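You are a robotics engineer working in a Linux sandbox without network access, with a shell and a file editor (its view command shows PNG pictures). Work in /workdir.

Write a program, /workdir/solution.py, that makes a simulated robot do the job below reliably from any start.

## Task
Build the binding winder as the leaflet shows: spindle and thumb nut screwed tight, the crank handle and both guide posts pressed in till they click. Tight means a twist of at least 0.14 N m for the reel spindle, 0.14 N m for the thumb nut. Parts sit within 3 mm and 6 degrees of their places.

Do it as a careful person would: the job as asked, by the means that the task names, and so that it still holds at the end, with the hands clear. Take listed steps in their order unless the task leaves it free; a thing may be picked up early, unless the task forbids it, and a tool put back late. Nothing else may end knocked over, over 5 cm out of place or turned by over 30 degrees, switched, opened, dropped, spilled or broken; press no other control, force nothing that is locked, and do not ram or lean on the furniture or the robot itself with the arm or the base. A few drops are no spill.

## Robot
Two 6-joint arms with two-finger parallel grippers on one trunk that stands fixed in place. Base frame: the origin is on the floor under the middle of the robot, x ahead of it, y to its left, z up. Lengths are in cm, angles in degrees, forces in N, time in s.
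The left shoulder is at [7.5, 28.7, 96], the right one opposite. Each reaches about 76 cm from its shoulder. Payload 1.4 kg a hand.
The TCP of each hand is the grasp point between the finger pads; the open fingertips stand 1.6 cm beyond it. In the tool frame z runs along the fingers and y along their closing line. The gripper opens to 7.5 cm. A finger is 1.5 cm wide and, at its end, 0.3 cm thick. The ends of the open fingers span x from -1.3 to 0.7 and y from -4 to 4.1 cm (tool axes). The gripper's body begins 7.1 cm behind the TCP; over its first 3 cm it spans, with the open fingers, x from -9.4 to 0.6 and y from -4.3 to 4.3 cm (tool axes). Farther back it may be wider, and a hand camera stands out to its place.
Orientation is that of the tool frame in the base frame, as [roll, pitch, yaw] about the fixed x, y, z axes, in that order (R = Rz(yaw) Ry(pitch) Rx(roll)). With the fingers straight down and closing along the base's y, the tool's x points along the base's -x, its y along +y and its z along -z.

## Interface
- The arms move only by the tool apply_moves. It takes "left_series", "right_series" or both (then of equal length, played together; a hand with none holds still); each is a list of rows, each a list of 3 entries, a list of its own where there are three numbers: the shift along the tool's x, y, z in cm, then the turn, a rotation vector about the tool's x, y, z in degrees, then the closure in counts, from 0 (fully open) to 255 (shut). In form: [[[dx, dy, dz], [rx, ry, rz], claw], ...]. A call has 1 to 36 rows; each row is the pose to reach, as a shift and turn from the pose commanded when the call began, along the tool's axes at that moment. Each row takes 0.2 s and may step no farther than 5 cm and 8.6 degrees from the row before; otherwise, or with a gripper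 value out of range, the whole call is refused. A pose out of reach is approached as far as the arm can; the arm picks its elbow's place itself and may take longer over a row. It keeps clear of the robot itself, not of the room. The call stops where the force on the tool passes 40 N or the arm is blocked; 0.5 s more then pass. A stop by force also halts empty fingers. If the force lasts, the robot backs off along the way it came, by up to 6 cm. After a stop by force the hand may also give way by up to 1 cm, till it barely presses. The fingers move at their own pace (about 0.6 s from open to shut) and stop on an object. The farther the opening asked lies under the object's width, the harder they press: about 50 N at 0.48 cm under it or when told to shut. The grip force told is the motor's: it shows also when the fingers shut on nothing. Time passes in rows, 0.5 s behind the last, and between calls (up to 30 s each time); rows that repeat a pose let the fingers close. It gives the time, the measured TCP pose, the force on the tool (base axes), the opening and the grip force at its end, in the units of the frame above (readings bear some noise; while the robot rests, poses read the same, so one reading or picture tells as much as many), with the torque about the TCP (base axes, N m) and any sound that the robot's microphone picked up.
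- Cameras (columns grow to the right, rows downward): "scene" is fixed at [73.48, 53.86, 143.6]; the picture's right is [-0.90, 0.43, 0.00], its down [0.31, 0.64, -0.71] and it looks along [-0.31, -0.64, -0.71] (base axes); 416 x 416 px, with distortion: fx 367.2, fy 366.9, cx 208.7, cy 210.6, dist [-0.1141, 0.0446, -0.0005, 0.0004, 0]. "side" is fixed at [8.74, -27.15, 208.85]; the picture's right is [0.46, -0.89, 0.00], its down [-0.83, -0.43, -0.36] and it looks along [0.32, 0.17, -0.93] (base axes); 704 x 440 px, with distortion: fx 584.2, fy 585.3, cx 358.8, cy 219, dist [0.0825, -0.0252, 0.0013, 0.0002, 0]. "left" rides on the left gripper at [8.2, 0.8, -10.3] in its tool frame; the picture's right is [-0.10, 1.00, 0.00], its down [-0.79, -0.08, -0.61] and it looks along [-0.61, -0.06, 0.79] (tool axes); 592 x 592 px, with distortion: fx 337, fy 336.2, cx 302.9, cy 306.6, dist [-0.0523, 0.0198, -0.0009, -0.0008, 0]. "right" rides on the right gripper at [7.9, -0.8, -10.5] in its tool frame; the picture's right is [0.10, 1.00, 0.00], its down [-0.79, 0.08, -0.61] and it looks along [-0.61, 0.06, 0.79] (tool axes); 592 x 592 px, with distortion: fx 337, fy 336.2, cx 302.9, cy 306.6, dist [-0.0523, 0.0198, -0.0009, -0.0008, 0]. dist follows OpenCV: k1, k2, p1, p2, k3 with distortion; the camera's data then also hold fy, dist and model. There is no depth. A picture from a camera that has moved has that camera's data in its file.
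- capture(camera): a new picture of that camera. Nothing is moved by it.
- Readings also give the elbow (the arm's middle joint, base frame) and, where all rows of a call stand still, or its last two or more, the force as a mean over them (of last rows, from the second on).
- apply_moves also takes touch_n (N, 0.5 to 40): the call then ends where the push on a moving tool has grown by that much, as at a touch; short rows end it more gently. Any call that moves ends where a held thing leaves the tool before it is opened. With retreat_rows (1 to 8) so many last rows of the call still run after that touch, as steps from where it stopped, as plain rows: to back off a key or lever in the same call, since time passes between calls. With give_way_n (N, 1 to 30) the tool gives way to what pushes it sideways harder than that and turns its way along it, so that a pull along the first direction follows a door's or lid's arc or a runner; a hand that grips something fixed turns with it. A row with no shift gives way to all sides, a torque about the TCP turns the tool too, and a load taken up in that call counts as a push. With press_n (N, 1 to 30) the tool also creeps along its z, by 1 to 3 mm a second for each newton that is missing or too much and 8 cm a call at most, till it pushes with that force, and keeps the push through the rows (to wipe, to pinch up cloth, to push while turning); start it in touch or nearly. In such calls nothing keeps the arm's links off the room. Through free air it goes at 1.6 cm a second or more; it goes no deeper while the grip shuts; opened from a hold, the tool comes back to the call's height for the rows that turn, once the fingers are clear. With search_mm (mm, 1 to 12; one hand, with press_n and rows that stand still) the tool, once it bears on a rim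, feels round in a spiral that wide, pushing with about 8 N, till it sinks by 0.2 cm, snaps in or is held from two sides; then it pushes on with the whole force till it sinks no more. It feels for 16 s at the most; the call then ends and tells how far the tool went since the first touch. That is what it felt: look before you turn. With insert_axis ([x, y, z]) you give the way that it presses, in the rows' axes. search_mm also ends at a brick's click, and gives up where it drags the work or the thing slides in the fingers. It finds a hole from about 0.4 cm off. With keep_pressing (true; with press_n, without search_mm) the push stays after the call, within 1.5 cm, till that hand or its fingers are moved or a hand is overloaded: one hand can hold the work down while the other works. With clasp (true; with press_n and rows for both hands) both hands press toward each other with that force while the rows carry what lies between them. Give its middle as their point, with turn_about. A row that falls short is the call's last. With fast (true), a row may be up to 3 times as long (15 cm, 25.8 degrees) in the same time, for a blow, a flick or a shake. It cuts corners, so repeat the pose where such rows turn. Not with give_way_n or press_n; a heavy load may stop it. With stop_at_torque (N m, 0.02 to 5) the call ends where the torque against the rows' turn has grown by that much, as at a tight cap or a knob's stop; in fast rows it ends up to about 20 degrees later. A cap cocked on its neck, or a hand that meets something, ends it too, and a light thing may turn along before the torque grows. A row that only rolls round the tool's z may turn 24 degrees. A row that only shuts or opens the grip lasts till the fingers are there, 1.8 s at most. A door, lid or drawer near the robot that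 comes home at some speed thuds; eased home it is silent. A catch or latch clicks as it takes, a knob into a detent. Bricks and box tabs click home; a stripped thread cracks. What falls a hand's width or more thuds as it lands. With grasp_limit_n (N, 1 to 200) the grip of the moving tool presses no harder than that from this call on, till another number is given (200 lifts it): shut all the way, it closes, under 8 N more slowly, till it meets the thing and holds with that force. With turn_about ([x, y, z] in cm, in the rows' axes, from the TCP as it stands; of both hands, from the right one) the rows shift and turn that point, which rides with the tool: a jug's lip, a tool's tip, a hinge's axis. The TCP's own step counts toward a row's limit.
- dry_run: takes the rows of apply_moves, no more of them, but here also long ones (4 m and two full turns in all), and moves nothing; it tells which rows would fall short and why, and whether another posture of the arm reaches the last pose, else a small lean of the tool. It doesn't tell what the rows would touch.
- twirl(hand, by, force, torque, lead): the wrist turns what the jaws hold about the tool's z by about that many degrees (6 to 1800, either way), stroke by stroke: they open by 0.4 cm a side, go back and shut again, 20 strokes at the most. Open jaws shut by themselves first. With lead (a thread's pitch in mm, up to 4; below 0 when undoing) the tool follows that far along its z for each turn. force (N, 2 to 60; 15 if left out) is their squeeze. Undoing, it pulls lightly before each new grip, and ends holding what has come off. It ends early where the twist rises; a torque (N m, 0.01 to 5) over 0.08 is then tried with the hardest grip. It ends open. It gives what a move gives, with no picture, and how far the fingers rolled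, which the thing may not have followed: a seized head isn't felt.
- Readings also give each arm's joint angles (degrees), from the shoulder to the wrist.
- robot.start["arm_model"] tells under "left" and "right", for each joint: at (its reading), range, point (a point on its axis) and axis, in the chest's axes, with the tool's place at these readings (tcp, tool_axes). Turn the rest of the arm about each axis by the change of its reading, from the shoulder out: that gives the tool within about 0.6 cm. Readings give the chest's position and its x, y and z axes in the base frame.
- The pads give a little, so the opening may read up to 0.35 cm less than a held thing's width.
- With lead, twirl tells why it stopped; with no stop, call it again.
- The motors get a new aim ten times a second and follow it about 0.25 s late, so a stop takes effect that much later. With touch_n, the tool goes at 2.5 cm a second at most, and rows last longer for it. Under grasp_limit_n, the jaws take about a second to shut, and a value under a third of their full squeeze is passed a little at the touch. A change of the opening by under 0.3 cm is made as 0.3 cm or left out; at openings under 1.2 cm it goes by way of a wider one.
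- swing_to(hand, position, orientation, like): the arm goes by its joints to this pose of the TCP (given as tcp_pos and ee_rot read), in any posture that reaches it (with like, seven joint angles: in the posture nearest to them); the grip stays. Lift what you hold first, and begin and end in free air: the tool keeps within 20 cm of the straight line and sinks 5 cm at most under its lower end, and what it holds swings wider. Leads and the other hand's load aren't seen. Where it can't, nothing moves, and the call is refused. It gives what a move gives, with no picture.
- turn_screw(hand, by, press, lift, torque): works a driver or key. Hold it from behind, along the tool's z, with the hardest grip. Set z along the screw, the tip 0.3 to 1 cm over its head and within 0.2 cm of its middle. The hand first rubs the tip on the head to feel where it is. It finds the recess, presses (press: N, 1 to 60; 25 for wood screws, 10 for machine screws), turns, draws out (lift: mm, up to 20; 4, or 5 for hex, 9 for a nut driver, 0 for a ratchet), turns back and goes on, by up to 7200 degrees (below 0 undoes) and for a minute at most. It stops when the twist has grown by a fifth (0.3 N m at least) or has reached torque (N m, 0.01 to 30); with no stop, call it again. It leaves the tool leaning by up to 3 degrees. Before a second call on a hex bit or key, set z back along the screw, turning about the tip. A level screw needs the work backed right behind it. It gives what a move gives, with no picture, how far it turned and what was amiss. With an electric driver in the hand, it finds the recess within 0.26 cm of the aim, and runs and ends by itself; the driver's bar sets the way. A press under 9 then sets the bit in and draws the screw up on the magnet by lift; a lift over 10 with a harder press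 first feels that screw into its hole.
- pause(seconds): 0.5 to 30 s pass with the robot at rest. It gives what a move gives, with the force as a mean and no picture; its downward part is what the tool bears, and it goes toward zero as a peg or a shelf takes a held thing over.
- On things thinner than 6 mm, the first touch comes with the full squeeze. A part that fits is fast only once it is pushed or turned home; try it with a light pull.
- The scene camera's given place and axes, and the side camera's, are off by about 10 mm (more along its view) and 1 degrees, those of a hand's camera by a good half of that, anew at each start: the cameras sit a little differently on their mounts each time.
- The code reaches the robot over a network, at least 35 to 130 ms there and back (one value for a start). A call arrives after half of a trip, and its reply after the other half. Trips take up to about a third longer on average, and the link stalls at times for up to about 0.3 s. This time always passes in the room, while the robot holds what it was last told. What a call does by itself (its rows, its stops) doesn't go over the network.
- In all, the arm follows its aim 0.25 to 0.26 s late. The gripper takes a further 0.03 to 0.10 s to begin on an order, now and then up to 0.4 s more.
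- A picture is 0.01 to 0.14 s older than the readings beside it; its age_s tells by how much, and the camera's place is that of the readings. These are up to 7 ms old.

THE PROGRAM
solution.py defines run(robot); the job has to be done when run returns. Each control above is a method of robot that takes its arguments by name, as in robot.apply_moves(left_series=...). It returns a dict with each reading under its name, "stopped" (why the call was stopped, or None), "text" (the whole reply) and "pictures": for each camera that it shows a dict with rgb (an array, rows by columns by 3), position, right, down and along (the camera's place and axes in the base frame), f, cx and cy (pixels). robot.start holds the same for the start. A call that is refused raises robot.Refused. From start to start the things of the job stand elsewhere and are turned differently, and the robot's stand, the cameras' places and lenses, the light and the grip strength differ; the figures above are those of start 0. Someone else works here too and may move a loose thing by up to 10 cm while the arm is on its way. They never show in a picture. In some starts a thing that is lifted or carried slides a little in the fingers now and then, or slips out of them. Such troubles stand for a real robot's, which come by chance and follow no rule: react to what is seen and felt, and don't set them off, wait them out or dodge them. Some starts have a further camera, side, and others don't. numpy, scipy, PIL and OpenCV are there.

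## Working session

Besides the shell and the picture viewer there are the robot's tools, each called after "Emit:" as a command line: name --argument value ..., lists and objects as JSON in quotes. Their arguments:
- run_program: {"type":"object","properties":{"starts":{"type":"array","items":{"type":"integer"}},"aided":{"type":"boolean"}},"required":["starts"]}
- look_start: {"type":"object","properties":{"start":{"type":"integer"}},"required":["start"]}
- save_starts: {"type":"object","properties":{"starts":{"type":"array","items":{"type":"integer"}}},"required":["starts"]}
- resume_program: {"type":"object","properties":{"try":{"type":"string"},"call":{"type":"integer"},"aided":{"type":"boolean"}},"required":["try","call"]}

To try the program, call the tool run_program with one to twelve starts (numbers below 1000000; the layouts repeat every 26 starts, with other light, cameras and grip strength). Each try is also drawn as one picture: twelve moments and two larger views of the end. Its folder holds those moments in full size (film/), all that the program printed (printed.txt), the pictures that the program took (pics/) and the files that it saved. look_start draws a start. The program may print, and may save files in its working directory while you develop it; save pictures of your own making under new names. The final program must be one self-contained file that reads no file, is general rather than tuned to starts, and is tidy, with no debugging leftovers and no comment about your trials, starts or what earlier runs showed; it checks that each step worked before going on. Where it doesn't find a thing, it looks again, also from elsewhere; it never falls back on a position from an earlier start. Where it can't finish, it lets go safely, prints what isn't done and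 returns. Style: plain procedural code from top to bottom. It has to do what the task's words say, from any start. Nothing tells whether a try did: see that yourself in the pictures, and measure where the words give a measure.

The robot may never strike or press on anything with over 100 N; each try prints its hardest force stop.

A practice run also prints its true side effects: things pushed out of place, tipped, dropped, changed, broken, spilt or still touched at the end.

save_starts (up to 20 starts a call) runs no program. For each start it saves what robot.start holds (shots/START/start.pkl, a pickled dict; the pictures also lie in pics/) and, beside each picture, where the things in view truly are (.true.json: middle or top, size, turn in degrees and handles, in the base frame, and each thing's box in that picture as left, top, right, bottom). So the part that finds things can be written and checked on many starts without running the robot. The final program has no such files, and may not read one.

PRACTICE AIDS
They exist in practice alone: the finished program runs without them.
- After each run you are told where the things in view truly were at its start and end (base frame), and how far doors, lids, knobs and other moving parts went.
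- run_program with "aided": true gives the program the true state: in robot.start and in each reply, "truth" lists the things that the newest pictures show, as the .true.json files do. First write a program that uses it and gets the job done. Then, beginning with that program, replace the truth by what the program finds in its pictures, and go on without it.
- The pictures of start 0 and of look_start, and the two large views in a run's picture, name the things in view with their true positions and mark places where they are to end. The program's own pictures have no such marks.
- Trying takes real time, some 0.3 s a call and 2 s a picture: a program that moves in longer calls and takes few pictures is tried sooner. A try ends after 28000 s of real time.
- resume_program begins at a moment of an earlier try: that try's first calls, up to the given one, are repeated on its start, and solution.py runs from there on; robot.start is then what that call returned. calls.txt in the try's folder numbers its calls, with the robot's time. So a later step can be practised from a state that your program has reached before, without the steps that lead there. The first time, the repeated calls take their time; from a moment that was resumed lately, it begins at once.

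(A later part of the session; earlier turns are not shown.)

```bash
cd /workdir && cat src/c_shapes.py src/d_grid.py src/e_fit.py
```

```text
# ---------------------------------------------------------------- shapes

def circle(radius, z, x=0.0, y=0.0, count=16):
    a = np.arange(count) * 2 * np.pi / count
    return np.column_stack([x + radius * np.cos(a), y + radius * np.sin(a), np.full(count, z)])


def corners(x, y, z):
    return np.array([[a, b, c] for a in x for b in y for c in z], float)


def hull(points):
    """A convex body: its faces' planes, its vertices and its bounding ball."""
    points = np.asarray(points, float)
    middle = (points.min(0) + points.max(0)) / 2
    return SimpleNamespace(planes=np.unique(ConvexHull(points).equations.round(5), axis=0), points=points,
                           middle=middle, radius=norm(points - middle).max())


def skin(body, spacing):
    """Points all over a convex body, about that far apart."""
    points = [body.points]
    for triangle in body.points[ConvexHull(body.points).simplices]:
        n = int(2 * norm(triangle - np.roll(triangle, 1, 0)).max() / spacing) + 1
        points.append(np.array([(i, j, n - i - j) for i in range(n + 1) for j in range(n + 1 - i)]) @ triangle / n)
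    points = np.vstack(points)
    return points[np.unique(np.round(points / spacing), axis=0, return_index=True)[1]]


def shape(cones=(), holes=(), box=None):
    """Cones are (r0, r1, z0, z1, x, y), holes (r, z, x, y); a box is its length, width and height."""
    cones = [tuple(c) + (0, 0)[:6 - len(c)] for c in cones]
    bodies = [hull(np.vstack([circle(r0, z0, x, y), circle(r1, z1, x, y)])) for r0, r1, z0, z1, x, y in cones]
    if box:
        bodies.append(hull(corners((-box[0] / 2, box[0] / 2), (-box[1] / 2, box[1] / 2), (0, box[2]))))
    rims = {(r, z, x, y) for r0, r1, z0, z1, x, y in cones for r, z in ((r0, z0), (r1, z1))}
    rims |= {tuple(h) + (0, 0)[:4 - len(h)] for h in holes}
    surface = np.vstack([skin(body, 1.5) for body in bodies])
    rough = np.unique(np.vstack([surface] + [body.points for body in bodies]), axis=0)
    return SimpleNamespace(cones=cones, rims=sorted(rims), box=box, bodies=bodies, top=rough[:, 2].max(), skin=surface, rough=rough,
                           weight=surface.mean(0) * UP)


BASE_TOP = 2.7
STUD = np.array([4.5, 0, BASE_TOP])
POST_HOLES = np.array([[-6.0, 2.5, BASE_TOP], [-10.0, -2.5, BASE_TOP]])
BLOCK_SEATS = np.array([[x, 0, .6] for x in (-4.2, 0, 4.2)])
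SOCKET = np.array([4.5, 0, 2.05])
SHAPES = {
    "base": shape([(.4, .4, BASE_TOP, 3.95, *STUD[:2]), (.4, .3, 3.95, 4.1, *STUD[:2])],
                  [(.37, BASE_TOP, *hole[:2]) for hole in POST_HOLES], (26, 13.6, BASE_TOP)),
    "block": shape([], [(.33, 1.8, *seat[:2]) for seat in BLOCK_SEATS], (13, 4.5, 1.8)),
    "spindle": shape([(1.8, 1.8, 0, 1.6), (1.8, 1.6, 1.6, 1.8), (.6, .6, 1.8, 10.7), (.32, .32, 10.7, 11.95)], [(.4, 0)]),
    "spacer": shape([(2, 2, 0, .9)], [(.62, .9), (.62, 0)]),
    "teal": shape([(5.6, 5.6, 0, .33), (1.5, 1.5, .33, 1.58)], [(.6, 1.58), (.6, 0)]),
    "roll": shape([(2.8, 2.8, 0, 5.8)], [(1.63, 5.8), (1.63, 0)]),
    "cream": shape([(1.5, 1.5, 0, .88), (5.62, 5.62, .88, 1.16), (1.35, 1.35, 1.16, 2.38), (.78, .78, 1.16, SOCKET[2], *SOCKET[:2])],
                   [(.6, 2.38), (.28, SOCKET[2], *SOCKET[:2])]),
    "socket": shape([(.78, .78, 1.16, SOCKET[2], *SOCKET[:2])], [(.28, SOCKET[2], *SOCKET[:2])]),
    "nut": shape([(1, 1, 0, .5), (1.45, 1.45, .5, 1.45)], [(.37, 1.45), (.37, 0)]),
    "crank": shape([(.15, .26, 0, .15), (.26, .26, .15, .75), (.7, .94, .75, 3.3), (.94, .58, 3.3, 3.63)]),
    "post": shape([(.35, .35, 0, 1.2), (.7, .7, 1.2, 10.65), (.7, .52, 10.65, 10.92)]),
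}
SHAPES["socket"].bodies = SHAPES["cream"].bodies

# One finger, with its pad at y = 0, and the rest of the hand; all in the tool frame.
FINGER = [hull([(-.6, 0, 1.55), (.55, 0, 1.55), (-.6, .3, 1.55), (.55, .3, 1.55), (-2.6, .9, -.8), (.6, .9, -.8),
                (-5.1, 0, -3.5), (-5.1, 2.3, -3.5), (-5.1, 0, -6.2), (-5.1, 3.0, -6.2), (.8, 0, -6.2), (.8, 3.0, -6.2), (.8, 2.6, -5)]),
          hull([(-5.1, y, z) for y in (0, 2.6) for z in (-3.5, -7.1)] + [(-9.4, y, z) for y in (0, 2.6) for z in (-5.3, -7.1)])]
FINGERS = {1: FINGER, -1: [hull(body.points * [1, -1, 1]) for body in FINGER]}
PALM = [hull(corners((-9.4, .8), (-4.4, 4.4), (-8.8, -6.2))),
        hull(np.vstack([circle(3.1, z, -4.4, count=8) for z in (-8.8, -20)])),
        hull(corners((-1.5, 7), (-1.2, 1.2), (-12.8, -12))),
        hull(corners((-1.1, 1.1), (-2.1, 2.1), (-1.1, 1.1)) @ spin(1, 37.6) + (8.4, 0, -12.2))]
FINGER_SKIN = np.vstack([skin(body, 1.2) for body in FINGER] + [body.points for body in FINGER])
PALM_SKIN = np.vstack([skin(body, spacing) for body, spacing in zip(PALM, (1.2, 1.6, 1.2, 1.2))] + [PALM[3].points])
PAD = np.array([0, 0, 1.0])
SIGHT_LINE = np.linspace([8, 0, -10.4], PAD, 12)[:-3]


def hand_bodies(T, gap, camera=True):
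    fingers = [(T @ pose((0, s * gap / 2, 0)), body) for s in (1, -1) for body in FINGERS[s]]
    return fingers + [(T, body) for body in PALM[:4 if camera else 2]]


def hand_skin(gap):
    finger = FINGER_SKIN + [0, gap / 2, 0]
    return np.vstack([finger, finger * [1, -1, 1], PALM_SKIN])


def blocked(points, eye, bodies, margin):
    """Which points lie behind one of the convex bodies, grown by margin, as seen from eye."""
    hidden = np.zeros(len(points), bool)
    way = unit(points - eye)
    for T, body in bodies:
        middle = carry(T, body.middle) - eye
        k = np.nonzero(~hidden & (middle @ middle - np.maximum(way @ middle, 0) ** 2 < (body.radius + .5) ** 2))[0]
        if len(k):
            normals = body.planes[:, :3] @ T[:3, :3].T
            near = (points[k] - T[:3, 3]) @ normals.T + body.planes[:, 3] - margin
            rate = (eye - points[k]) @ normals.T
            t = -near / np.where(np.abs(rate) < 1e-9, 1e-9, rate)
            hidden[k] = np.where(rate < 0, t, 0).max(1).clip(0) < np.where(rate >= 0, t, 1).min(1).clip(max=1)
    return hidden


def outline(form, eye, spacing):
    """Points on the edges of a shape as seen from eye, and the edges' directions; all in the shape's frame."""
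    points, ways = [], []

    def add_line(a, b):
        count = int(norm(b - a) / spacing) + 1
        points.append(a + np.outer((np.arange(count) + .5) / count, b - a))
        ways.append(np.tile(unit(b - a), (count, 1)))

    for r, z, x, y in form.rims:
        ring = circle(r, z, x, y, int(np.clip(6.3 * r / spacing, 10, 90)))
        points.append(ring)
        ways.append(np.cross(UP, ring - (x, y, z)) / r)
    for r0, r1, z0, z1, x, y in form.cones:
        level = eye[:2] - (x, y)
        edge_on = (r0 + (r1 - r0) * (eye[2] - z0) / (z1 - z0)) / max(norm(level), 1e-6)
        if abs(edge_on) < 1:
            for a in np.radians(heading(level)) + np.arccos(edge_on) * np.array([1, -1]):
                out = np.array([np.cos(a), np.sin(a), 0])
                add_line(r0 * out + (x, y, z0), r1 * out + (x, y, z1))
    if form.box:
        c = form.bodies[-1].points
        for i, j in [(i, i + bit) for i in range(8) for bit in (1, 2, 4) if not i & bit]:
            add_line(c[i], c[j])
    points, ways = np.vstack(points), np.vstack(ways)
    seen = ~blocked(points, eye, [(np.eye(4), body) for body in form.bodies], -.01)
    return points[seen], ways[seen]


# ---------------------------------------------------------------- cameras and the mat's grid

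def make_view(picture):
    U, _, V = np.linalg.svd(np.column_stack([picture["right"], picture["down"], picture["along"]]))
    K = np.array([[picture["f"], 0, picture["cx"]], [0, picture.get("fy", picture["f"]), picture["cy"]], [0, 0, 1.0]])
    return SimpleNamespace(T=pose(picture["position"], U @ V), K=K, dist=np.array(picture.get("dist", np.zeros(5)), float),
                           rgb=picture["rgb"], smooth=cv2.GaussianBlur(picture["rgb"].astype(np.float32), (0, 0), 1.0))


def project(view, points, T=None):
    """Pixels of world points; what lies behind or far beside the camera lands outside the picture."""
    T = view.T if T is None else T
    c = (np.asarray(points, float) - T[:3, 3]) @ T[:3, :3]
    x, y = c[..., 0] / np.maximum(c[..., 2], 1e-3), c[..., 1] / np.maximum(c[..., 2], 1e-3)
    k1, k2, p1, p2, k3 = view.dist
    r2 = np.minimum(x * x + y * y, 2.2)
    g = 1 + r2 * (k1 + r2 * (k2 + r2 * k3))
    bent = np.stack([x * g + 2 * p1 * x * y + p2 * (r2 + 2 * x * x), y * g + p1 * (r2 + 2 * y * y) + 2 * p2 * x * y], -1)
    return np.where(c[..., 2:] > 1, np.clip(bent, -5, 5), -5) * view.K[[0, 1], [0, 1]] + view.K[:2, 2]


def rays(view, pixels):
    flat = cv2.undistortPointsIter(np.asarray(pixels, float).reshape(-1, 1, 2), view.K, view.dist, None, None, (3, 20, 1e-9))
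    return np.column_stack([flat.reshape(-1, 2), np.ones(len(flat))])


def drop(T, directions, z=MAT_Z):
    """Where camera rays meet a level plane."""
    d = directions @ T[:3, :3].T
    return T[:2, 3] + d[:, :2] * ((z - T[2, 3]) / np.minimum(d[:, 2], -.02))[:, None]


def in_picture(view, pixels, margin=3):
    return ((pixels > margin) & (pixels < np.array(view.rgb.shape[1::-1]) - 1 - margin)).all(-1)


def pick_pixels(image, pixels):
    flat = np.asarray(pixels, np.float32).reshape(-1, 2)
    padded = np.resize(flat, (len(flat) // 1024 + 1, 1024, 2))
    values = cv2.remap(image, padded, None, cv2.INTER_LINEAR, borderMode=cv2.BORDER_REPLICATE)
    return values.reshape((-1,) + image.shape[2:])[:len(flat)].reshape(pixels.shape[:-1] + image.shape[2:])


def is_blue(colours):
    r, g, b = np.moveaxis(colours, -1, 0)
    return (b > 1.28 * r + 3) & (b > 1.13 * g) & (g > 1.08 * r)


def grid_points(view):
    """Points on the mat's light lines, and the lines' directions there."""
    blue = cv2.morphologyEx(is_blue(view.smooth).astype(np.uint8), cv2.MORPH_CLOSE, np.ones((3, 3), np.uint8))
    inside = cv2.erode(blue, np.ones((7, 7), np.uint8), borderValue=0) > 0
    if inside.sum() < 500:
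        return np.zeros((0, 2)), np.zeros((0, 2))
    light = np.log(view.rgb.astype(np.float32).sum(2) + 30)
    gx, gy, xx, xy, yy = (gaussian_filter(light, 1.4, order=o) for o in ((0, 1), (1, 0), (0, 2), (1, 1), (2, 0)))
    angle = .5 * np.arctan2(-2 * gaussian_filter(xy * inside, 2.5), -gaussian_filter((xx - yy) * inside, 2.5))
    nx, ny = np.cos(angle), np.sin(angle)
    ridge = -(xx * nx * nx + 2 * xy * nx * ny + yy * ny * ny)
    offset = (gx * nx + gy * ny) / np.maximum(ridge, 1e-9)
    y, x = np.nonzero(inside & (np.abs(offset) < .55) & (ridge > max(.004, 2.5 * np.median(np.abs(ridge[inside])))))
    if len(x) < 50:
        return np.zeros((0, 2)), np.zeros((0, 2))
    points = np.column_stack([x + (nx * offset)[y, x], y + (ny * offset)[y, x]])
    some = points[::1 + len(points) // 3000]
    reach, near = cKDTree(points).query(some, 9)
    centred = points[near] - points[near].mean(1, keepdims=True)
    spread, way = np.linalg.eigh(np.einsum("nki,nkj->nij", centred, centred) / 9)
    straight = (spread[:, 0] < .12) & (reach[:, -1] < 9)
    return some[straight], way[straight, :, 1]


def whole_cells(view, T):
    """By how many cells the camera must shift for the mat's border to fit, and how clear that is."""
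    shift, clear = np.zeros(2), np.zeros(2)
    cells = np.array([0, -1, 1, -2, 2])
    for a in (0, 1):
        along = np.arange(-MAT_HALF[1 - a], MAT_HALF[1 - a], .25)
        X = np.zeros((5, 2, 2, len(along), 3)) + [*world.mat, MAT_Z]
        X[..., 1 - a] += along
        X[..., a] += (np.outer([-1, 1], MAT_HALF[a] + np.array([-.45, .45])) - CELL * cells[:, None, None])[..., None]
        pixels = project(view, X, T)
        blue, seen = is_blue(pick_pixels(view.smooth, pixels)), in_picture(view, pixels).all(2)
        score = (seen * (1 * (blue[:, :, 0] & ~blue[:, :, 1]) - blue[:, :, 1])).sum((1, 2)) - 3 * np.abs(cells)
        shift[a], clear[a] = CELL * cells[np.argmax(score)], np.diff(np.sort(score))[-1]
    return shift, clear


def locate_on_grid(view, rough):
    """The camera's pose and its covariance from the grid alone, or None. A rough start is first searched around."""
    pixels, way = grid_points(view)
    if len(pixels) < 40:
        return None
    at, along, across = rays(view, pixels), rays(view, pixels + way), rays(view, pixels + way[:, ::-1] * [1, -1])
    spot = drop(view.T, at)
    keep = (norm(drop(view.T, across) - spot) < CELL / 7) & (np.abs(spot - world.mat) < MAT_HALF + (9 if rough else -1.5)).all(1)
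    at, along, across = at[keep], along[keep], across[keep]
    if len(at) < (300 if rough else 40):
        return None
    n, origin, d = np.arange(len(at)), world.mat + [CELL / 2, 0], np.zeros(6)

    def slants(turn):
        T = nudged(view.T, np.r_[turn, 0, 0, 0])
        a, b = drop(T, along) - drop(T, at), drop(T, across) - drop(T, at)
        axis = (np.abs(a[:, 1]) < np.abs(a[:, 0])).astype(int)
        return np.degrees(np.arctan(a[n, axis] / (b[n, axis] + 1e-12))), axis

    if rough:
        d[:3] = least_squares(lambda turn: np.r_[slants(turn)[0], turn] / 3, d[:3], loss="cauchy").x
    slant, axis = slants(d[:3])
    good = np.abs(slant) < 8
    if good.sum() < 30:
        return None
    if rough:
        spot = drop(nudged(view.T, d), at)
        weight = good / (1 + (norm(spot - np.median(spot[good], axis=0)) / 8) ** 2)
        lifts = np.arange(-2.5, 2.51, .1)
        waves = weight * np.exp(2j * np.pi / CELL * np.outer(1 + lifts / (view.T[2, 3] - MAT_Z), (spot - view.T[:2, 3])[n, axis]))
        waves = np.column_stack([waves[:, axis == a].sum(1) for a in (0, 1)])
        best = np.argmax(np.abs(waves).sum(1))
        d[3:5] = (origin - view.T[:2, 3] - np.angle(waves[best]) * CELL / 2 / np.pi + CELL / 2) % CELL - CELL / 2
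        d[5] = lifts[best]

    def misses(d):
        T = nudged(view.T, d)
        spot = drop(T, at)
        off = ((spot - origin)[n, axis] + CELL / 2) % CELL - CELL / 2
        return (off / np.maximum(np.abs((drop(T, across) - spot)[n, axis]), 1e-3))[good]

    loose = np.array([3, 3, 3, 1.5, 1.5, 1.5]) * (1 if rough else .3)
    for scale in (3, 1.5, .6):
        fit = least_squares(lambda d: np.r_[misses(d) / scale, d / loose], d, loss="cauchy", max_nfev=15)
        d = fit.x
    if np.mean(np.abs(misses(d)) < 1) < .75:
        return None
    clear = np.full(2, np.inf)
    if rough:
        shift, clear = whole_cells(view, nudged(view.T, d))
        d[3:5] += shift
    lines = fit.jac[:-6]
    return nudged(view.T, d), np.linalg.inv(lines.T @ lines / 8 + np.diag(1 / (3 * loose) ** 2)), clear


def camera_model(hand, q, side, x):
    return true_tool(hand, q, side, x) @ camera_mount(hand, x)


def camera_slopes(hand, q, side):
    """The modelled camera poses, and how they move with each error parameter."""
    x = world.arm[hand].error
    T = camera_model(hand, q, side, x)
    slopes = [gap_between(camera_model(hand, q, side, x + e * 1e-4), T) / 1e-4 for e in np.eye(len(x))]
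    return T, np.stack(slopes, -1)


def joint_scatter(slopes):
    """The covariance of the camera's pose that no calibration removes."""
    J = slopes[..., :6] * JOINT_NOISE
    return J @ np.swapaxes(J, -1, -2) + np.diag([.02] * 3 + [.012] * 3) ** 2


def calibrate(hand):
    """Fits the arm's error model to all the pictures located so far."""
    arm = world.arm[hand]
    q, side, T, cov = (np.array(column) for column in zip(*arm.sights))
    for _ in range(3 if len(q) < 12 else 1):
        model, slopes = camera_slopes(hand, q, side)
        white = np.linalg.inv(np.linalg.cholesky(cov + joint_scatter(slopes)))
        miss, A = (white @ gap_between(T, model)[..., None])[..., 0], white @ slopes
        step = np.zeros(30)
        weight = np.ones(len(q))
        for _ in range(4):
            normal = np.einsum("n,nki,nkj->ij", weight, A, A) + np.diag(ERROR_SPREAD ** -2)
            step = np.linalg.solve(normal, np.einsum("n,nki,nk->i", weight, A, miss) + (ERROR_MEAN - arm.error) / ERROR_SPREAD ** 2)
            weight = 1 / (1 + ((miss - A @ step) ** 2).sum(1) / 25)
        arm.error, arm.spread = arm.error + step, np.linalg.inv(normal)


def glance(hand):
    """Takes a hand picture, placed by the joint readings alone."""
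    view = make_view(world.robot.capture(camera=hand)["pictures"][hand])
    note(tag=view)
    view.hand, view.T = hand, tool(hand) @ camera_mount(hand, world.arm[hand].error)
    view.hands = {h: (tool(h), world.arm[h].gap) for h in HANDS}
    return view


def look(hand):
    """Takes a hand picture and locates it, which refines the arm's calibration."""
    arm, view = world.arm[hand], glance(hand)
    model, slopes = camera_slopes(hand, arm.q, arm.side)
    doubt = slopes @ arm.spread @ slopes.T
    rough = np.sqrt(np.diag(doubt))[:3].max() > .25
    view.T = model
    found = locate_on_grid(view, rough) or (None if rough else locate_on_grid(view, True))
    view.located = found is not None
    if found:
        T, cov, clear = found
        sure = np.sqrt(np.diag(doubt))[3:5] < .45
        T[:2, 3] -= sure * CELL * np.round((T[:2, 3] - model[:2, 3]) / CELL)
        view.located = (sure | (clear > 12)).all()
    if view.located:
        if np.sqrt(np.diag(cov))[:3].max() < .3:
            arm.sights.append((arm.q, arm.side, T, cov))
            calibrate(hand)
            model, slopes = camera_slopes(hand, arm.q, arm.side)
        prior = 2 * joint_scatter(slopes) + slopes @ arm.spread @ slopes.T
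        pull = np.linalg.solve(prior + cov, gap_between(T, model))
        view.T = nudged(model, prior @ pull)
        arm.slack = 2 * JOINT_NOISE ** 2 * (slopes[:, :6].T @ pull)
    else:
        view.T = tool(hand) @ camera_mount(hand, arm.error)
    view.hands[hand] = view.T @ inv(camera_mount(hand, arm.error)), arm.gap
    return view


# ---------------------------------------------------------------- fitting shapes to pictures

def form_of(name):
    return SHAPES[name.rstrip("12")]


def place_of(name):
    """A thing's pose in the world, also while a hand holds it."""
    for hand, arm in world.arm.items():
        if arm.held == name:
            return tool(hand) @ arm.grip
    return world.things[name]


def moved_to(name, T):
    """Records a thing's pose. What stands in the base or the block goes along with it."""
    box = form_of(name).box
    if box and name in world.things:
        back = inv(world.things[name])
        for other, place in world.things.items():
            x, y, z = (back @ place)[:3, 3]
            if abs(x) < box[0] / 2 and abs(y) < box[1] / 2 and z > .4:
                world.things[other] = T @ back @ place
    world.things[name] = T


def bodies_except(*names):
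    return [(place_of(name), body) for name in world.things if name not in names for body in form_of(name).bodies]


def edges_for(view, name, T):
    """The outline of a thing at T, with its points a few pixels apart in the view."""
    eye, form = view.T[:3, 3], form_of(name)
    return outline(form, carry(inv(T), eye), max(norm(eye - T[:3, 3]) / view.K[0, 0] * 4, .5 if form.box else 0))


def visible_edges(view, name, T):
    """Edge points of a thing at T that the view shows: in the thing's frame, as pixels, and the edges' normals."""
    eye, (local, ways) = view.T[:3, 3], edges_for(view, name, T)
    points = carry(T, local)
    pixels = project(view, points)
    along = project(view, points + .05 * ways @ T[:3, :3].T) - pixels
    k = np.nonzero(in_picture(view, pixels, 8) & (norm(along) > 1e-4))[0]
    k = k[~blocked(points[k], eye, [b for hand, (S, gap) in view.hands.items() for b in hand_bodies(S, gap, hand != view.hand)], .1)]
    k = k[~blocked(points[k], eye, bodies_except(name, "cream" * (name == "socket")), -.06)]
    return local[k], pixels[k], unit(along[k])[:, ::-1] * [1, -1]


def exposure(name, T, views):
    """How much of a thing at T the views would show, counted in whole outlines."""
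    return sum(len(visible_edges(view, name, T)[0]) / max(len(edges_for(view, name, T)[0]), 1) for view in views)


def contrast(view, pixels, normals):
    """How sharply the colour changes across an edge at these pixels, relative to the brightness."""
    a, b = pick_pixels(view.smooth, pixels + normals), pick_pixels(view.smooth, pixels - normals)
    return norm(a - b) / (norm(a + b) / 2 + 60)


def find_edges(view, pixels, normals, reach):
    """How far along each normal the nearest clear edge lies, and how clear it is (0 to 1)."""
    steps = np.arange(-reach - .5, reach + .51, .5)
    across = pixels[:, None] + steps[:, None] * normals[:, None]
    along = 1.5 * normals[:, None, ::-1] * [1, -1]
    sharp = sum(contrast(view, across + k * along, normals[:, None]) for k in (-1, 0, 1)) / 3
    left, middle, right = sharp[:, :-2], sharp[:, 1:-1], sharp[:, 2:]
    score = ((middle >= left) & (middle > right)) * np.minimum(middle, .2 + .2 * middle) * np.exp(-(steps[1:-1] / reach) ** 2)
    n, k = np.arange(len(pixels)), score.argmax(1)
    fine = .25 * (left - right)[n, k] / np.minimum((left - 2 * middle + right)[n, k], -1e-9)
    return steps[k + 1] + fine.clip(-.25, .25), (score[n, k] > 0) * np.clip((middle[n, k] - .025) / .08, 0, 1)


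def frame_in(view, hand):
    return np.eye(4) if hand is None else view.hands[hand][0]


def edge_scores(name, T, candidates, views, step, hand=None):
    """How well the edges agree at each of several poses near T, which lie about step apart."""
    score = np.zeros(len(candidates))
    for view in views:
        F = frame_in(view, hand)
        local, _, normals = visible_edges(view, name, F @ T)
        if len(local):
            k = slice(None, None, len(local) // 120 + 1)
            pixels = project(view, carry(F @ candidates, local[k]))
            width = max(1.5, .6 * step * view.K[0, 0] / norm((F @ T)[:3, 3] - view.T[:3, 3]))
            score += np.minimum(contrast(view, pixels, width * normals[k]), .3).mean(1) * min(1, 2 * exposure(name, F @ T, [view]))
    return score


def fit_pose(name, T, views, spread, hand=None, reaches=(6, 4, 3, 2, 2), about=None):
    """Fits a thing's pose (in the tool frame, if hand is given) to the edges in the views.

    spread tells how far it may be from T, as a turn about the point `about` on its axis and a shift.
    Returns the pose and the share of its outline that was found. The holding hand's own camera is not
    trusted for the distance: a seventh unknown takes up the size at which it sees the thing."""
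    pivot = pose((0, 0, form_of(name).top / 2 if about is None else about))
    start, d, share = T @ pivot, np.zeros(6), 0
    prior = np.diag(np.r_[spread, .6] ** -2.0)
    for reach in reaches:
        T, found = nudged(start, d) @ inv(pivot), []
        trials = nudged(start, d + np.eye(6) * 1e-3) @ inv(pivot)
        for view in views:
            F = frame_in(view, hand)
            local, pixels, normals = visible_edges(view, name, F @ T)
            if len(local) > 3:
                rows = (((project(view, carry(F @ trials, local)) - pixels) * normals).sum(-1) / 1e-3).T
                sight = unit(start[:3, 3] - (inv(F) @ view.T)[:3, 3]) * (view.hand == hand)
                found.append((np.column_stack([rows, rows[:, 3:] @ sight]), *find_edges(view, pixels, normals, reach),
                              np.full(len(local), min(1, 60 / len(local)))))
        if not found:
            return T, 0
        A, miss, clear, count = (np.concatenate(column) for column in zip(*found))
        step = np.zeros(7)
        for scale in (reach / 2, reach / 3, reach / 3):
            weight = .5 * clear / (1 + ((miss - A @ step) / scale) ** 2) ** 2
            step = np.linalg.solve((A.T * weight) @ A + prior, A.T @ (weight * miss) - prior @ np.r_[d, 0])
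        d = d + step[:6]
        share = np.average((clear > .3) & (np.abs(miss - A @ step) < 1.2), weights=count)
    return nudged(start, d) @ inv(pivot), share
```

```bash
cd /workdir && cat src/f_space.py
```

```text
# ---------------------------------------------------------------- free space and ways through it

MAP_STEP, MAP_CORNER, MAP_SIZE = .25, np.array([-10.0, -90.0]), np.array([480, 720])
MAP = MAP_CORNER + MAP_STEP * np.moveaxis(np.indices(MAP_SIZE), 0, -1)
MARGINS = np.array([0, .25, .5, 1, 1.5, 2.25], np.float32)
AZIMUTHS = np.arange(-180, 180, 10.0)
PARKED = np.array([42, -8, 100, 72, 0, 0.0])
JOINT_RANGE = np.array([[-95, -40, 28, -85, -70, -112], [95, 100, 160, 85, 70, 112]])


def map_cells(points):
    cells = np.clip(np.rint((points[..., :2] - MAP_CORNER) / MAP_STEP).astype(int), 0, MAP_SIZE - 1)
    return cells[..., 0], cells[..., 1]


def table_heights(*without):
    """The heights of the table and of the things that rest on it."""
    heights = (MAT_Z - .3 * (np.abs(MAP - world.mat) > MAT_HALF).any(-1) - 3 * (MAP[..., 0] < world.mat[0] - 20.2)).astype(np.float32)
    for T, body in bodies_except(*without, *(arm.held for arm in world.arm.values())):
        points = carry(T, body.points)
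        cells = cv2.convexHull(np.rint((points[:, :2] - MAP_CORNER) / MAP_STEP * 16).astype(np.int32)[:, ::-1].copy())
        heights = np.maximum(heights, cv2.fillConvexPoly(np.zeros_like(heights), cells, float(points[:, 2].max()), shift=4))
    return heights


def relief(*without):
    """The heights that the arms keep above, grown sideways by each of the margins."""
    x, ahead, aside = MAP[..., 0], MAP[..., 0] - world.mat[0], np.abs(MAP[..., 1] - world.mat[1])
    leaflet = (aside < 27) * np.clip((ahead - MAT_HALF[0] - 1) * 1.5, 0, 28)
    beside_mat = 35 * ((aside > MAT_HALF[1] + 6) & (ahead > 8))
    own_shelf = (x < 18) * 12 + (x < 11) * 20
    heights = np.maximum(table_heights(*without), MAT_Z + np.max([leaflet, beside_mat, own_shelf, 0 * x + world.unseen], axis=0))
    discs = [cv2.getStructuringElement(cv2.MORPH_ELLIPSE, (2 * int(m / MAP_STEP) + 1,) * 2) for m in MARGINS]
    return np.stack([cv2.dilate(heights.astype(np.float32), disc) for disc in discs], -1)


def clearance(ground, points):
    return np.minimum(MARGINS, points[..., 2:].astype(np.float32) - ground[map_cells(points)]).max(-1)


def link_skin(hand, q):
    """Points round the forearm and the wrist."""
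    elbow, wrist, neck = np.moveaxis(chain(hand, q)[1][..., 2:5, None, :], -3, 0)
    middles = np.concatenate([elbow + (wrist - elbow) * np.array([[0, .25, .5, .7, .85]]).T, wrist + (neck - wrist) * np.array([[0, .33, .67, 1]]).T], -2)
    ball = 4.5 * unit(np.vstack([np.eye(3), -np.eye(3), circle(1, -1, count=6)]))
    return (middles[..., None, :] + ball).reshape(middles.shape[:-2] + (-1, 3))


def arm_skin(hand, q, gap=None):
    """Points on the arm, the hand and what it holds."""
    arm = world.arm[hand]
    points = hand_skin(arm.gap if gap is None else gap)
    if arm.held:
        points = np.vstack([points, carry(arm.grip, form_of(arm.held).skin)])
    return np.concatenate([carry(true_tool(hand, q, 0, arm.error), points), link_skin(hand, q)], -2)


def apart(hand, points, claimed=()):
    """How near these points of an arm come to the other arm, as it stands and in the postures claimed for it."""
    other = arm_skin(OTHER[hand], np.array([world.arm[OTHER[hand]].q, *claimed]))
    return np.minimum(cKDTree(other.reshape(-1, 3)).query(points, distance_upper_bound=8)[0].min(-1), 8)


def joint_line(*postures):
    return np.vstack([np.linspace(a, b, int(np.abs(b - a).max() / 2) + 2)[k > 0:] for k, (a, b) in enumerate(zip(postures, postures[1:]))])


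def route(hand, goal, gap, detours=150):
    """A joint path to goal that keeps clear of everything, over it where needed; None if there is none."""
    start, ground = world.arm[hand].q, relief()
    ends = arm_skin(hand, np.array([start, goal]), gap)
    if apart(hand, ends[1]) < 4:
        return None
    at_ends, least_apart = clearance(ground, ends).min(1, keepdims=True), min(6, apart(hand, ends).min() - .3)

    def is_free(*postures):
        points = arm_skin(hand, joint_line(*postures), gap)
        wanted = np.minimum(1.4, (at_ends - .55 + .3 * norm(points[:, None] - ends)).min(1))
        return (clearance(ground, points) >= wanted).all() and apart(hand, points).min() > least_apart

    tucked = [np.r_[q[0], PARKED[1:4], q[4:]] for q in (start, goal)]
    ways = [(start, goal)]
    for lift in (5, 10, 16, 24, 34):
        a, b = (np.array([q[0], max(q[1] - lift, min(q[1], -25)), *q[2:]]) for q in (start, goal))
        ways += [(start, a, b, goal)] + [(start, a, *tucked, b, goal)] * (lift > 12)
    for way in ways:
        if is_free(*way):
            return joint_line(*way)
    swerves = np.random.default_rng(0).normal([0, -10, 0, 0, 0, 0], [7, 10, 16, 16, 12, 14], (detours, 6))
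    vias = [next((via for via in np.clip(end + swerves, *JOINT_RANGE) if is_free(end, via) and is_free(via, tuck)), None)
            for end, tuck in zip((start, goal), tucked)]
    if vias[0] is None or vias[1] is None or not is_free(*tucked):
        return None
    return joint_line(start, vias[0], *([] if is_free(*vias) else tucked), vias[1], goal)


def travel(hand, goal, opening=None, strict=True):
    """Takes the arm through free air to these joint readings, with the fingers as narrow as they may be on the way."""
    arm = world.arm[hand]
    gap = arm.gap if opening is None else min(arm.gap, opening)
    path = route(hand, goal, gap)
    if path is None and not is_parked(OTHER[hand]) and world.arm[OTHER[hand]].held is None:
        park(OTHER[hand])
        path = route(hand, goal, gap)
    if path is None:
        raise Trouble("no free way for the " + hand + " arm")
    rows = paced(hand, path, 2.6 if arm.held else 3.8)
    if opening is not None:
        opening = np.where(np.arange(len(rows)) < len(rows) - 4, min(arm.opening, opening), opening)
    if not drive(hand, rows, opening) and (strict or world.halted):
        raise Trouble("the " + hand + " arm was stopped on its way")


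def parking(hand):
    return PARKED * [SIDE[hand], 1, 1, 1, 1, 1]


def is_parked(hand):
    return np.abs(world.arm[hand].q - parking(hand)).max() < 4


def park(hand):
    if not is_parked(hand):
        travel(hand, parking(hand))


def strain(q, room):
    """How awkward a posture is."""
    return np.where(room > .3, 3 * np.exp(-room / 5) + (q[..., 4] / 60) ** 2 + (q[..., 5] / 110) ** 2, np.inf)


def viewpoints(hand, point, distance, azimuth, pitch, claimed=()):
    """Joint readings from which the hand's camera sees a point, the best first, with their costs."""
    D, A, P = (a.ravel() for a in np.meshgrid(distance * np.array([1, 1.2, 1.5, 1.9]), AZIMUTHS, np.arange(-30, 61, 10.0)))
    R = tool_axes(A, P)
    sight = R @ spin(1, -18)[:, 2]
    T = pose(point - D[:, None] * sight - R @ world.arm[hand].mount[:3, 3], R)
    q, room = joints_for(hand, T)
    aside = np.abs(wrap(A[:, None] - np.atleast_1d(azimuth))).min(1)
    cost = strain(q, room - 2) + (aside / 30) ** 2 + ((P - pitch) / 20) ** 2 + 4 * (D / distance - 1)
    order, ground, found = np.argsort(cost)[:np.isfinite(cost).sum()], relief(), []
    for k in (order[first:first + 100] for first in range(0, len(order), 100)):
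        points = arm_skin(hand, q[k], 7.5)
        distances = apart(hand, points, claimed)
        free = (clearance(ground, points).min(-1) > 1.6) & (distances > world.arms_apart)
        found += [(cost[i] + (8 - d) / 2, q[i], point - D[i] * sight[i]) for i, d in zip(k[free], distances[free])]
        if len(found) > 40:
            break
    return sorted(found, key=lambda f: f[0])


def look_at(hand, points, names, azimuth, pitch, distance, claimed=()):
    """Takes the hand's camera to where it sees these points of the named things well, and looks. Returns that view in a list, or none."""
    points, other = np.reshape(points, (-1, 3)), OTHER[hand]
    in_front = hand_bodies(tool(other), world.arm[other].gap) + bodies_except(*names)
    found = viewpoints(hand, points.mean(0), distance, azimuth, pitch, claimed)
    for _, q, _ in sorted(found, key=lambda f: f[0] + 25 * blocked(points, f[2], in_front, .1).mean())[:6]:
        if route(hand, q, world.arm[hand].gap, 40) is not None:
            travel(hand, q, 7.5, strict=False)
            view = look(hand)
            return [view] if in_picture(view, project(view, points.mean(0)), 60) else []
    return []


def way_off(T):
    """The direction nearest to straight up in which open fingers leave what is between them."""
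    return unit(UP - T[..., :3, 1] * T[..., 2:3, 1])


def above(hand, T, gap, least=2.5):
    """The nearest pose from which the hand can travel: straight over T or, for an empty hand, also back from it."""
    ground, steps = relief(), np.arange(0, 16, .5)
    up, back = way_off(T), -T[:3, 2]
    ways = np.array([up] if world.arm[hand].held else [up, unit(up + back), back, unit(back - up * (back @ up - .3))])
    poses = pose(steps[:, None] * ways[:, None]) @ T
    q, room = joints_for(hand, poses)
    ease = np.minimum(clearance(ground, arm_skin(hand, q, gap)).min(-1), 1.5)
    usable = np.logical_and.accumulate((room >= np.minimum(.2, room[:, :1])) & (ease >= np.minimum(ease[:, :1], .25) - .01), 1)
    worth = 10 * ease + 3 * np.minimum(steps, least) - .3 * steps - .5 * np.arange(len(ways))[:, None]
    return poses[np.unravel_index(np.where(usable, worth, -np.inf).argmax(), worth.shape)]


def rise(hand, least=2.5):
    glide(hand, above(hand, tool(hand), world.arm[hand].gap, least), 1.0)
```

```bash
cd /workdir && cat src/g_survey.py
```

```text
# ---------------------------------------------------------------- finding the things

def find_mat(views):
    """The middle of the blue mat, from pictures of any cameras."""
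    x, y = np.meshgrid(np.arange(15, 100, .5), np.arange(-70, 70, .5), indexing="ij")
    votes = np.zeros(x.shape, np.float32)
    for view in views:
        pixels = project(view, np.stack([x, y, 0 * x + MAT_Z], -1))
        colours = pick_pixels(view.smooth, pixels)
        pale = (colours.min(-1) > .75 * colours.max(-1)) & (colours.min(-1) > 90)
        votes += in_picture(view, pixels) * (is_blue(colours) - .5 * pale - .05)
    score = cv2.boxFilter(votes, -1, tuple(int(n) for n in 4 * MAT_HALF[::-1] + 1), normalize=False, borderType=cv2.BORDER_CONSTANT)
    if score.max() < 800:
        raise Trouble("the mat is not in view")
    best = np.unravel_index(score.argmax(), score.shape)
    return np.array([x[best], y[best]])


def survey(hand):
    """Looks over this hand's side of the mat from many postures."""
    views = []
    for ahead, aside, turn, pitch, distance in ((-9, 27, -25, 5, 30), (7, 29, 25, 25, 30), (9, 14, -35, 30, 28), (-11, 12, 40, -10, 27),
                                                (-2, 22, 0, 45, 34), (10, 2, 30, 35, 30), (-10, -2, -40, 10, 27), (3, -8, 0, 25, 32),
                                                (-13, 20, -70, 15, 27), (0, 8, 65, 15, 27)):
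        point = np.array([world.mat[0] + ahead, world.mat[1] + SIDE[hand] * aside, MAT_Z])
        found = viewpoints(hand, point, distance, heading(point - shoulder(hand)) + SIDE[hand] * turn, pitch)
        if found:
            travel(hand, found[0][1], 7.5)
            views.append(look(hand))
    return views


# For each thing: its colour, and which of its bodies have it.
LOOKS = {"base": ("wood", slice(2, 3)), "block": ("wood", slice(1)), "teal": ("teal", slice(2)), "cream": ("cream", slice(3)),
         "roll": ("pink", slice(1)), "spacer": ("red", slice(1)), "nut": ("brass", slice(2)), "spindle": ("black", slice(2)),
         "crank": ("black", slice(2, 4)), "post": ("steel", slice(3))}


def enough(name):
    """The share of its outline that must be found. Bare steel and black on black give few edges."""
    return {"spindle": .42, "crank": .55}.get(name, .5)


def core_of(name):
    """The vertices of the coloured part of a thing, and their middle."""
    points = np.unique(np.vstack([body.points for body in form_of(name).bodies[LOOKS[name.rstrip("12")][1]]]), axis=0)
    return points, (points.min(0) + points.max(0)) / 2


def colour_of(view, kind):
    """Where the picture shows that colour, once the mat has been given its usual blue."""
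    sample = view.smooth[::4, ::4].reshape(-1, 3)
    blue = is_blue(sample)
    r, g, b = np.moveaxis(view.smooth * ([60, 85, 130] / np.median(sample[blue], axis=0) if blue.sum() > 50 else 1) + 1, -1, 0)
    green, blue = g / r, b / r
    pixels = np.moveaxis(np.indices(r.shape)[::-1, ::8, ::8], 0, -1)
    on_mat = (np.abs(drop(view.T, rays(view, pixels)) - world.mat) < MAT_HALF - .5).all(1)
    on_mat = cv2.resize(on_mat.reshape(pixels.shape[:2]).astype(np.float32), r.shape[::-1])
    grey = (np.abs(green - 1.06) < .15) & (np.abs(blue - 1.15) < .3)
    return {"wood": (green > .7) & (green < .93) & (blue > .5) & (blue < green - .08), "teal": (green > 1.5) & (b < 1.25 * g),
            "cream": grey & (r > 175 - 65 * on_mat), "pink": (green > .42) & (green < .88) & (blue > green - .02), "red": (green < .48) & (blue < .55),
            "brass": (green > .62) & (green < 1.2) & (blue < np.where(r > 200, .66, .58) * green), "black": (blue < 1.55) & (blue > .75) & (green > .85) & (g < 72),
            "steel": grey & (r > 55) & (r < 140)}[kind]


def screen(view, name):
    """For each pixel: up to what height other things may hide this one there. It is huge on the hands and on things of like colour."""
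    fronts = [(999, T, body) for hand, (S, gap) in view.hands.items() for T, body in hand_bodies(S, gap, hand != view.hand)]
    for other in set(world.things) - {name}:
        T, alike = place_of(other), LOOKS[other.rstrip("12")][0] == LOOKS[name.rstrip("12")][0]
        fronts += [(999 if alike else carry(T, body.points)[:, 2].max(), T, body) for body in form_of(other).bodies]
    heights = np.zeros(view.rgb.shape[:2], np.float32)
    for height, T, body in sorted(fronts, key=lambda front: front[0]):
        points = carry(T, body.points)
        pixels = project(view, points[(points - view.T[:3, 3]) @ view.T[:3, 2] > 1])
        if len(pixels) > 2:
            cv2.fillConvexPoly(heights, cv2.convexHull(np.rint(pixels).astype(np.int32)), float(height))
    return cv2.dilate(heights, np.ones((5, 5), np.uint8))


def colour_masks(name, views):
    return [(view, np.dstack([colour_of(view, LOOKS[name.rstrip("12")][0]).astype(np.float32), screen(view, name)])) for view in views]


def votes_for(points, masks):
    """The share of the views in which each point shows the thing's colour, of those in which it would."""
    hits, seen = 0, .4
    for view, mask in masks:
        pixels = project(view, points)
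        colour, hidden = np.moveaxis(pick_pixels(mask, pixels), -1, 0)
        weight = in_picture(view, pixels) * (hidden < 150) / (1 + (norm(points - view.T[:3, 3]) / 45) ** 4)
        hits, seen = hits + weight * colour, seen + weight * np.where(hidden < points[..., 2], 1, np.maximum(colour, .15))
    return hits / seen


def best_patches(name, masks, ground):
    """Where on the table a patch of the thing's colour and size stands out best; for a box, also how it is turned."""
    box, size = form_of(name).box, np.ptp(core_of(name)[0], axis=0)
    grid = np.stack(np.meshgrid(np.arange(-19.8, 23, .33), np.arange(-47, 47, .33), indexing="ij"), -1) + world.mat
    reach = int(1.5 * size[0]) + 8
    cells = np.moveaxis(np.indices((2 * reach + 1,) * 2) - reach, 0, -1) * .33
    scores, yaws = [], []
    for lift in [box[2] - .2] if box else np.arange(.5, size.max() / 2 + 1.5, .8)[:5]:
        votes = votes_for(np.dstack([grid, ground[map_cells(grid)] + lift]), masks).astype(np.float32)
        for yaw in np.arange(-90, 90, 5.0) if box else [0]:
            outside = (np.abs(cells @ spin(2, yaw)[:2, :2]) - size[:2] / 2).max(-1) if box else norm(cells) - .4 * size[0]
            inner, rim = outside < 0, (outside > (.3 if box else .8)) & (outside < 2)
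            scores.append(cv2.filter2D(votes, -1, (inner / inner.sum() - .8 * rim / rim.sum()).astype(np.float32)))
            yaws.append(yaw)
    score, patches = np.max(scores, axis=0) * np.where((np.abs(grid - world.mat) > MAT_HALF).any(-1), .6, 1), []
    while len(patches) < 4 and score.max() > .12:
        k = np.unravel_index(score.argmax(), score.shape)
        patches.append(pose([*grid[k], MAT_Z], spin(2, yaws[np.argmax([s[k] for s in scores])])))
        score[norm(grid - grid[k]) < max(2.5, size.max() / 2)] = 0
    return patches


def border_distances(mask):
    """For each pixel of a colour mask: how far the border of its patches is, holes aside."""
    patches = binary_fill_holes(cv2.morphologyEx(mask[..., 0].astype(np.uint8), cv2.MORPH_OPEN, np.ones((3, 3), np.uint8))).astype(np.uint8)
    return np.dstack([sum(cv2.distanceTransform(side, cv2.DIST_L2, 3) for side in (patches, 1 - patches)), mask[..., 1]])


def silhouette_scores(points, borders, slack):
    """For sets of vertices: how near their outermost ones lie to the border of the colour (0 to 1)."""
    ways, score = circle(1, 0, count=14)[:, :2], 0
    for view, border in borders:
        pixels = project(view, points)
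        tips = np.take_along_axis(pixels, (pixels @ ways.T).argmax(1)[..., None], 1)
        distance, hidden = np.moveaxis(pick_pixels(border, tips), -1, 0)
        miss = distance * norm(points.mean((0, 1)) - view.T[:3, 3]) / view.K[0, 0] / slack
        score = score + np.where(in_picture(view, tips) & (hidden < points[..., 2].mean(1, keepdims=True) + 3), 1 / (1 + miss ** 2), .4).mean(1)
    return score / len(borders)


def shaft_scores(poses, borders):
    """How clearly a bar shows along the spindle's shaft at each of these poses (0 to 1)."""
    points, score = carry(poses, np.outer(np.arange(2.5, 10.6, .8), UP)), 0
    for view, border in borders:
        side = unit(np.cross(poses[:, None, :3, 2], points - view.T[:3, 3]))
        pixels = project(view, points + np.array([-1, -.3, .3, 1])[:, None, None, None] * side)
        a, b, c, d = pick_pixels(view.smooth, pixels)
        bar = np.minimum(norm(a - b), norm(d - c)) / (norm(a + d) / 2 + 60) * ~(is_blue(b) & is_blue(c))
        score = score + (bar.clip(0, .25) * 4 * in_picture(view, pixels).all(0) * (pick_pixels(border, pixels[1])[..., 1] < points[..., 2])).mean(1)
    return score / len(borders)


def resting_poses(name, spot, borders, ground, slants):
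    """Poses near a spot in which the thing rests on something and fits the patches of its colour, the best first.

    Each slant is improved on its own; after every round the worse half drops out."""
    (core, middle), random = core_of(name), np.random.default_rng(0)
    poses, size = pose(spot, slants), norm(core - middle).max()
    for spread in (1, 1, .7, .5, .35, .25, .15):
        steps = random.normal(0, [9, 9, 9, size / 4, size / 4, 0], (max(12, 600 // len(poses)), 6)) * spread
        steps[0], steps[:, :3] = 0, steps[:, :3] * (len(slants) > 2)
        trials = nudged(poses[:, None].repeat(len(steps), 1).reshape(-1, 4, 4), np.tile(steps, (len(poses), 1)))
        trials[:, 2, 3] += lifts(name, trials @ pose(-middle), ground)
        score = silhouette_scores(carry(trials, core - middle), borders, spread * (.3 + size / 8))
        score -= .08 * carry(trials, [form_of(name).weight - middle])[:, 0, 2]
        if name == "spindle":
            score += .6 * shaft_scores(trials @ pose(-middle), borders)
        score = score.reshape(len(poses), -1)
        order = np.argsort(-score.max(1))[:max(16, len(poses) // 2)]
        poses = trials.reshape(*score.shape, 4, 4)[order, score.argmax(1)[order]]
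    distinct = [T for k, T in enumerate(poses) if not k or (poses[:k, :3, 2] @ T[:3, 2]).max() < .98]
    return [T @ pose(-middle) for T in distinct[:3]]


def flipped(name, T):
    middle = core_of(name)[1]
    return T @ pose(middle, spin(0, 180)) @ pose(-middle)


def guesses(name, patch, masks, ground, upright):
    """Rough poses of a thing whose colour shows at a patch on the table: upright ones, or those at any slant."""
    if form_of(name).box:
        poses = [patch, patch @ pose(R=spin(2, 180))][:2 * upright]
        return sorted(poses, key=lambda T: -T[:3, 0] @ world.things[name][:3, 0])[:1] if name in world.things else poses
    near = nearest_views([view for view, _ in masks], patch[:3, 3], 6)
    borders = [(view, border_distances(mask)) for view, mask in masks if any(view is v for v in near)]
    slants = [spin(2, yaw) @ spin(1, slope) for slope in np.arange(14, 180, 14)
              for yaw in np.arange(0, 360, 14 / np.sin(np.radians(slope)))]
    if not borders:
        return []
    if upright:
        return resting_poses(name, patch[:3, 3], borders, ground, np.eye(3)[None])
    poses = resting_poses(name, patch[:3, 3], borders, ground, np.array(slants))
    poses = [sorted([T, flipped(name, T)], key=tilt) if name != "spindle" else [T] for T in poses]
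    return [T for both in poses for T in both[:1 if name in ("spacer", "roll") else 2]]


def nearest_views(views, point, count):
    shown = [v for v in views if in_picture(v, project(v, point), 15) and not blocked(point[None], v.T[:3, 3], hand_bodies(*v.hands[v.hand], False), .3)[0]]
    return sorted(shown, key=lambda v: norm(v.T[:3, 3] - point))[:count]


def middle_of(name, T):
    return carry(T, form_of(name).top / 2 * UP)


def resting_ground(name):
    return cv2.erode(table_heights(name), np.ones((3, 3), np.uint8))


def lifts(name, poses, ground):
    """By how much a thing at these poses must rise or sink to touch the ground."""
    points = carry(poses, form_of(name).rough)
    return (ground[map_cells(points)] - points[..., 2]).max(-1)


def at_rest(name, T):
    """The pose near T in which a thing's weight lies lowest, over the same spot."""
    middle, ground = carry(T, form_of(name).weight), resting_ground(name)
    for step in (3, .6):
        turns = step * (np.indices((15, 15, 1)).reshape(3, -1).T - [7, 7, 0])
        poses = pose(middle, rot(turns)) @ pose(-middle) @ T
        rise = lifts(name, poses, ground)
        T = poses[np.argmin(rise + .002 * norm(turns))]
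    return shifted(T, lifts(name, T, ground) * UP)


def settle_fit(name, T, views, loose=1.0):
    """Fits a thing that rests somewhere near T. Returns its pose and the share of its outline that was found."""
    views, about = nearest_views(views, middle_of(name, T), 8), core_of(name)[1][2]
    spread = np.array([.1, .1, 4 * loose, loose / 2, loose / 2, .03])
    if tilt(T) < 1:
        T, share = fit_pose(name, T, views, spread)
    else:
        free, free_share = fit_pose(name, T, views, [12, 12, 12, .5, .5, .2 if len(views) > 1 else .08], about=about)
        for _ in range(2):
            T = at_rest(name, T)
            T, share = fit_pose(name, T, views, spread if tilt(T) < 1 else [1, 1, 12, .5, .5, .06], about=about)
        if free_share - .12 > share:
            T, share = free, free_share - .12
    if name == "cream":
        turns = T @ pose(R=spin(2, np.arange(0, 360, 1.5)))
        T, share = fit_pose(name, turns[np.argmax(socket_scores(turns, views))], views, spread, reaches=(3, 2, 2))
    return T, share


def socket_scores(turns, views):
    """How well the edges of the cream flange's socket show at each of these poses."""
    score = np.zeros(len(turns))
    rims = [(circle(r, z, *SOCKET[:2], 24), r) for r, z, _, _ in SHAPES["socket"].rims]
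    local = np.vstack([ring for ring, _ in rims])
    ways = np.vstack([np.cross(UP, ring - SOCKET) / r for ring, r in rims])
    for view in views:
        pixels = project(view, carry(turns, local))
        normals = unit(project(view, carry(turns, local + .05 * ways)) - pixels)[..., ::-1] * [1, -1]
        shown = in_picture(view, pixels) & (pick_pixels(screen(view, "cream"), pixels) < turns[0, 2, 3] + 1.5)
        sharp = np.minimum(contrast(view, pixels, normals), .12)
        score += (shown * (sharp - sharp[shown].mean())).sum(1) / norm(view.T[:3, 3] - turns[0, :3, 3]) if shown.any() else 0
    return score


def find_in(name, views):
    """Finds a thing in the views. Tells whether it did."""
    if name.startswith("post") and "block" in world.things:
        taken = [world.things[other][:3, 3] for other in ("post1", "post2") if other != name and other in world.things]
        starts = [T for T in world.things["block"] @ pose(BLOCK_SEATS) if all(norm(T[:3, 3] - p) > 1 for p in taken)]
        T, share = max((settle_fit(name, T, views, .2) for T in starts), key=lambda fit: fit[1])
        if share > .5:
            world.things[name] = T
            return True
    best, most = None, enough(name) - .05
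    masks, ground = colour_masks(name, views), resting_ground(name)
    for patch in best_patches(name, masks, ground):
        for upright in (True, False):
            for T in guesses(name, patch, masks, ground, upright) if most < .72 else ():
                T, share = settle_fit(name, T, views)
                share *= min(1, exposure(name, T, nearest_views(views, middle_of(name, T), 4)) / .7)
                note("guess", name, T[:3, 3], tilt(T), share)
                if share > most:
                    best, most = T, share + .02
        if most > enough(name) + .1:
            break
    note("find_in", name, most - .02, view=views)
    if best is not None:
        moved_to(name, best)
    return best is not None


def look_all_over():
    views = []
    for hand in HANDS:
        if world.arm[hand].held is None:
            views += survey(hand)
            park(hand)
    return views


def free_hands(point):
    """The empty hands, the one nearer to the point first."""
    return sorted((hand for hand in HANDS if world.arm[hand].held is None), key=lambda hand: norm(shoulder(hand) - point))


def look_closely(name):
    """A near view of a thing; two from different sides if it does not stand upright."""
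    T = world.things[name]
    points = carry(T, np.outer([.1, .5, .9], form_of(name).top * UP))
    for hand in free_hands(points[1]):
        views = []
        for turn in (0,) if tilt(T) < 1 else (-35, 35):
            views += look_at(hand, points, [name], heading(points[1] - shoulder(hand)) + turn, 15, 26 if name == "base" else 19)
        if views:
            return views
    return []


def look_around(point):
    views = []
    for hand in free_hands(point):
        for turn in (-35, 35):
            views += look_at(hand, [*point[:2], MAT_Z + 1], [], heading(point - shoulder(hand)) + turn, 10, 30)
        park(hand)
    return views


def confirm(name, views):
    """Tells whether the views show a thing where it is believed to be, and refines its pose if so."""
    T = world.things[name]
    starts = [T, flipped(name, T)] if name == "crank" and tilt(T) > 30 else [T]
    found, share = max((settle_fit(name, start, views) for start in starts), key=lambda fit: fit[1])
    note("confirm", name, share, gap_between(found, T), view=views)
    if share > enough(name):
        moved_to(name, found)
    return share > enough(name)


def find(name):
    """Makes sure where a thing is. If it isn't where it was, the search goes round that place and then all over the mat."""
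    misses = 0
    for _ in range(6):
        views = look_closely(name) if name in world.things else []
        if views and confirm(name, views):
            return
        if not (views and find_in(name, views)):
            misses += 1
            if misses > 3:
                break
            world.unseen = 6
            views += look_around(world.things[name][:3, 3]) if misses == 1 and name in world.things else look_all_over()
            world.unseen = 0
            find_in(name, views)
    raise Trouble("the " + name + " is not to be found")
```

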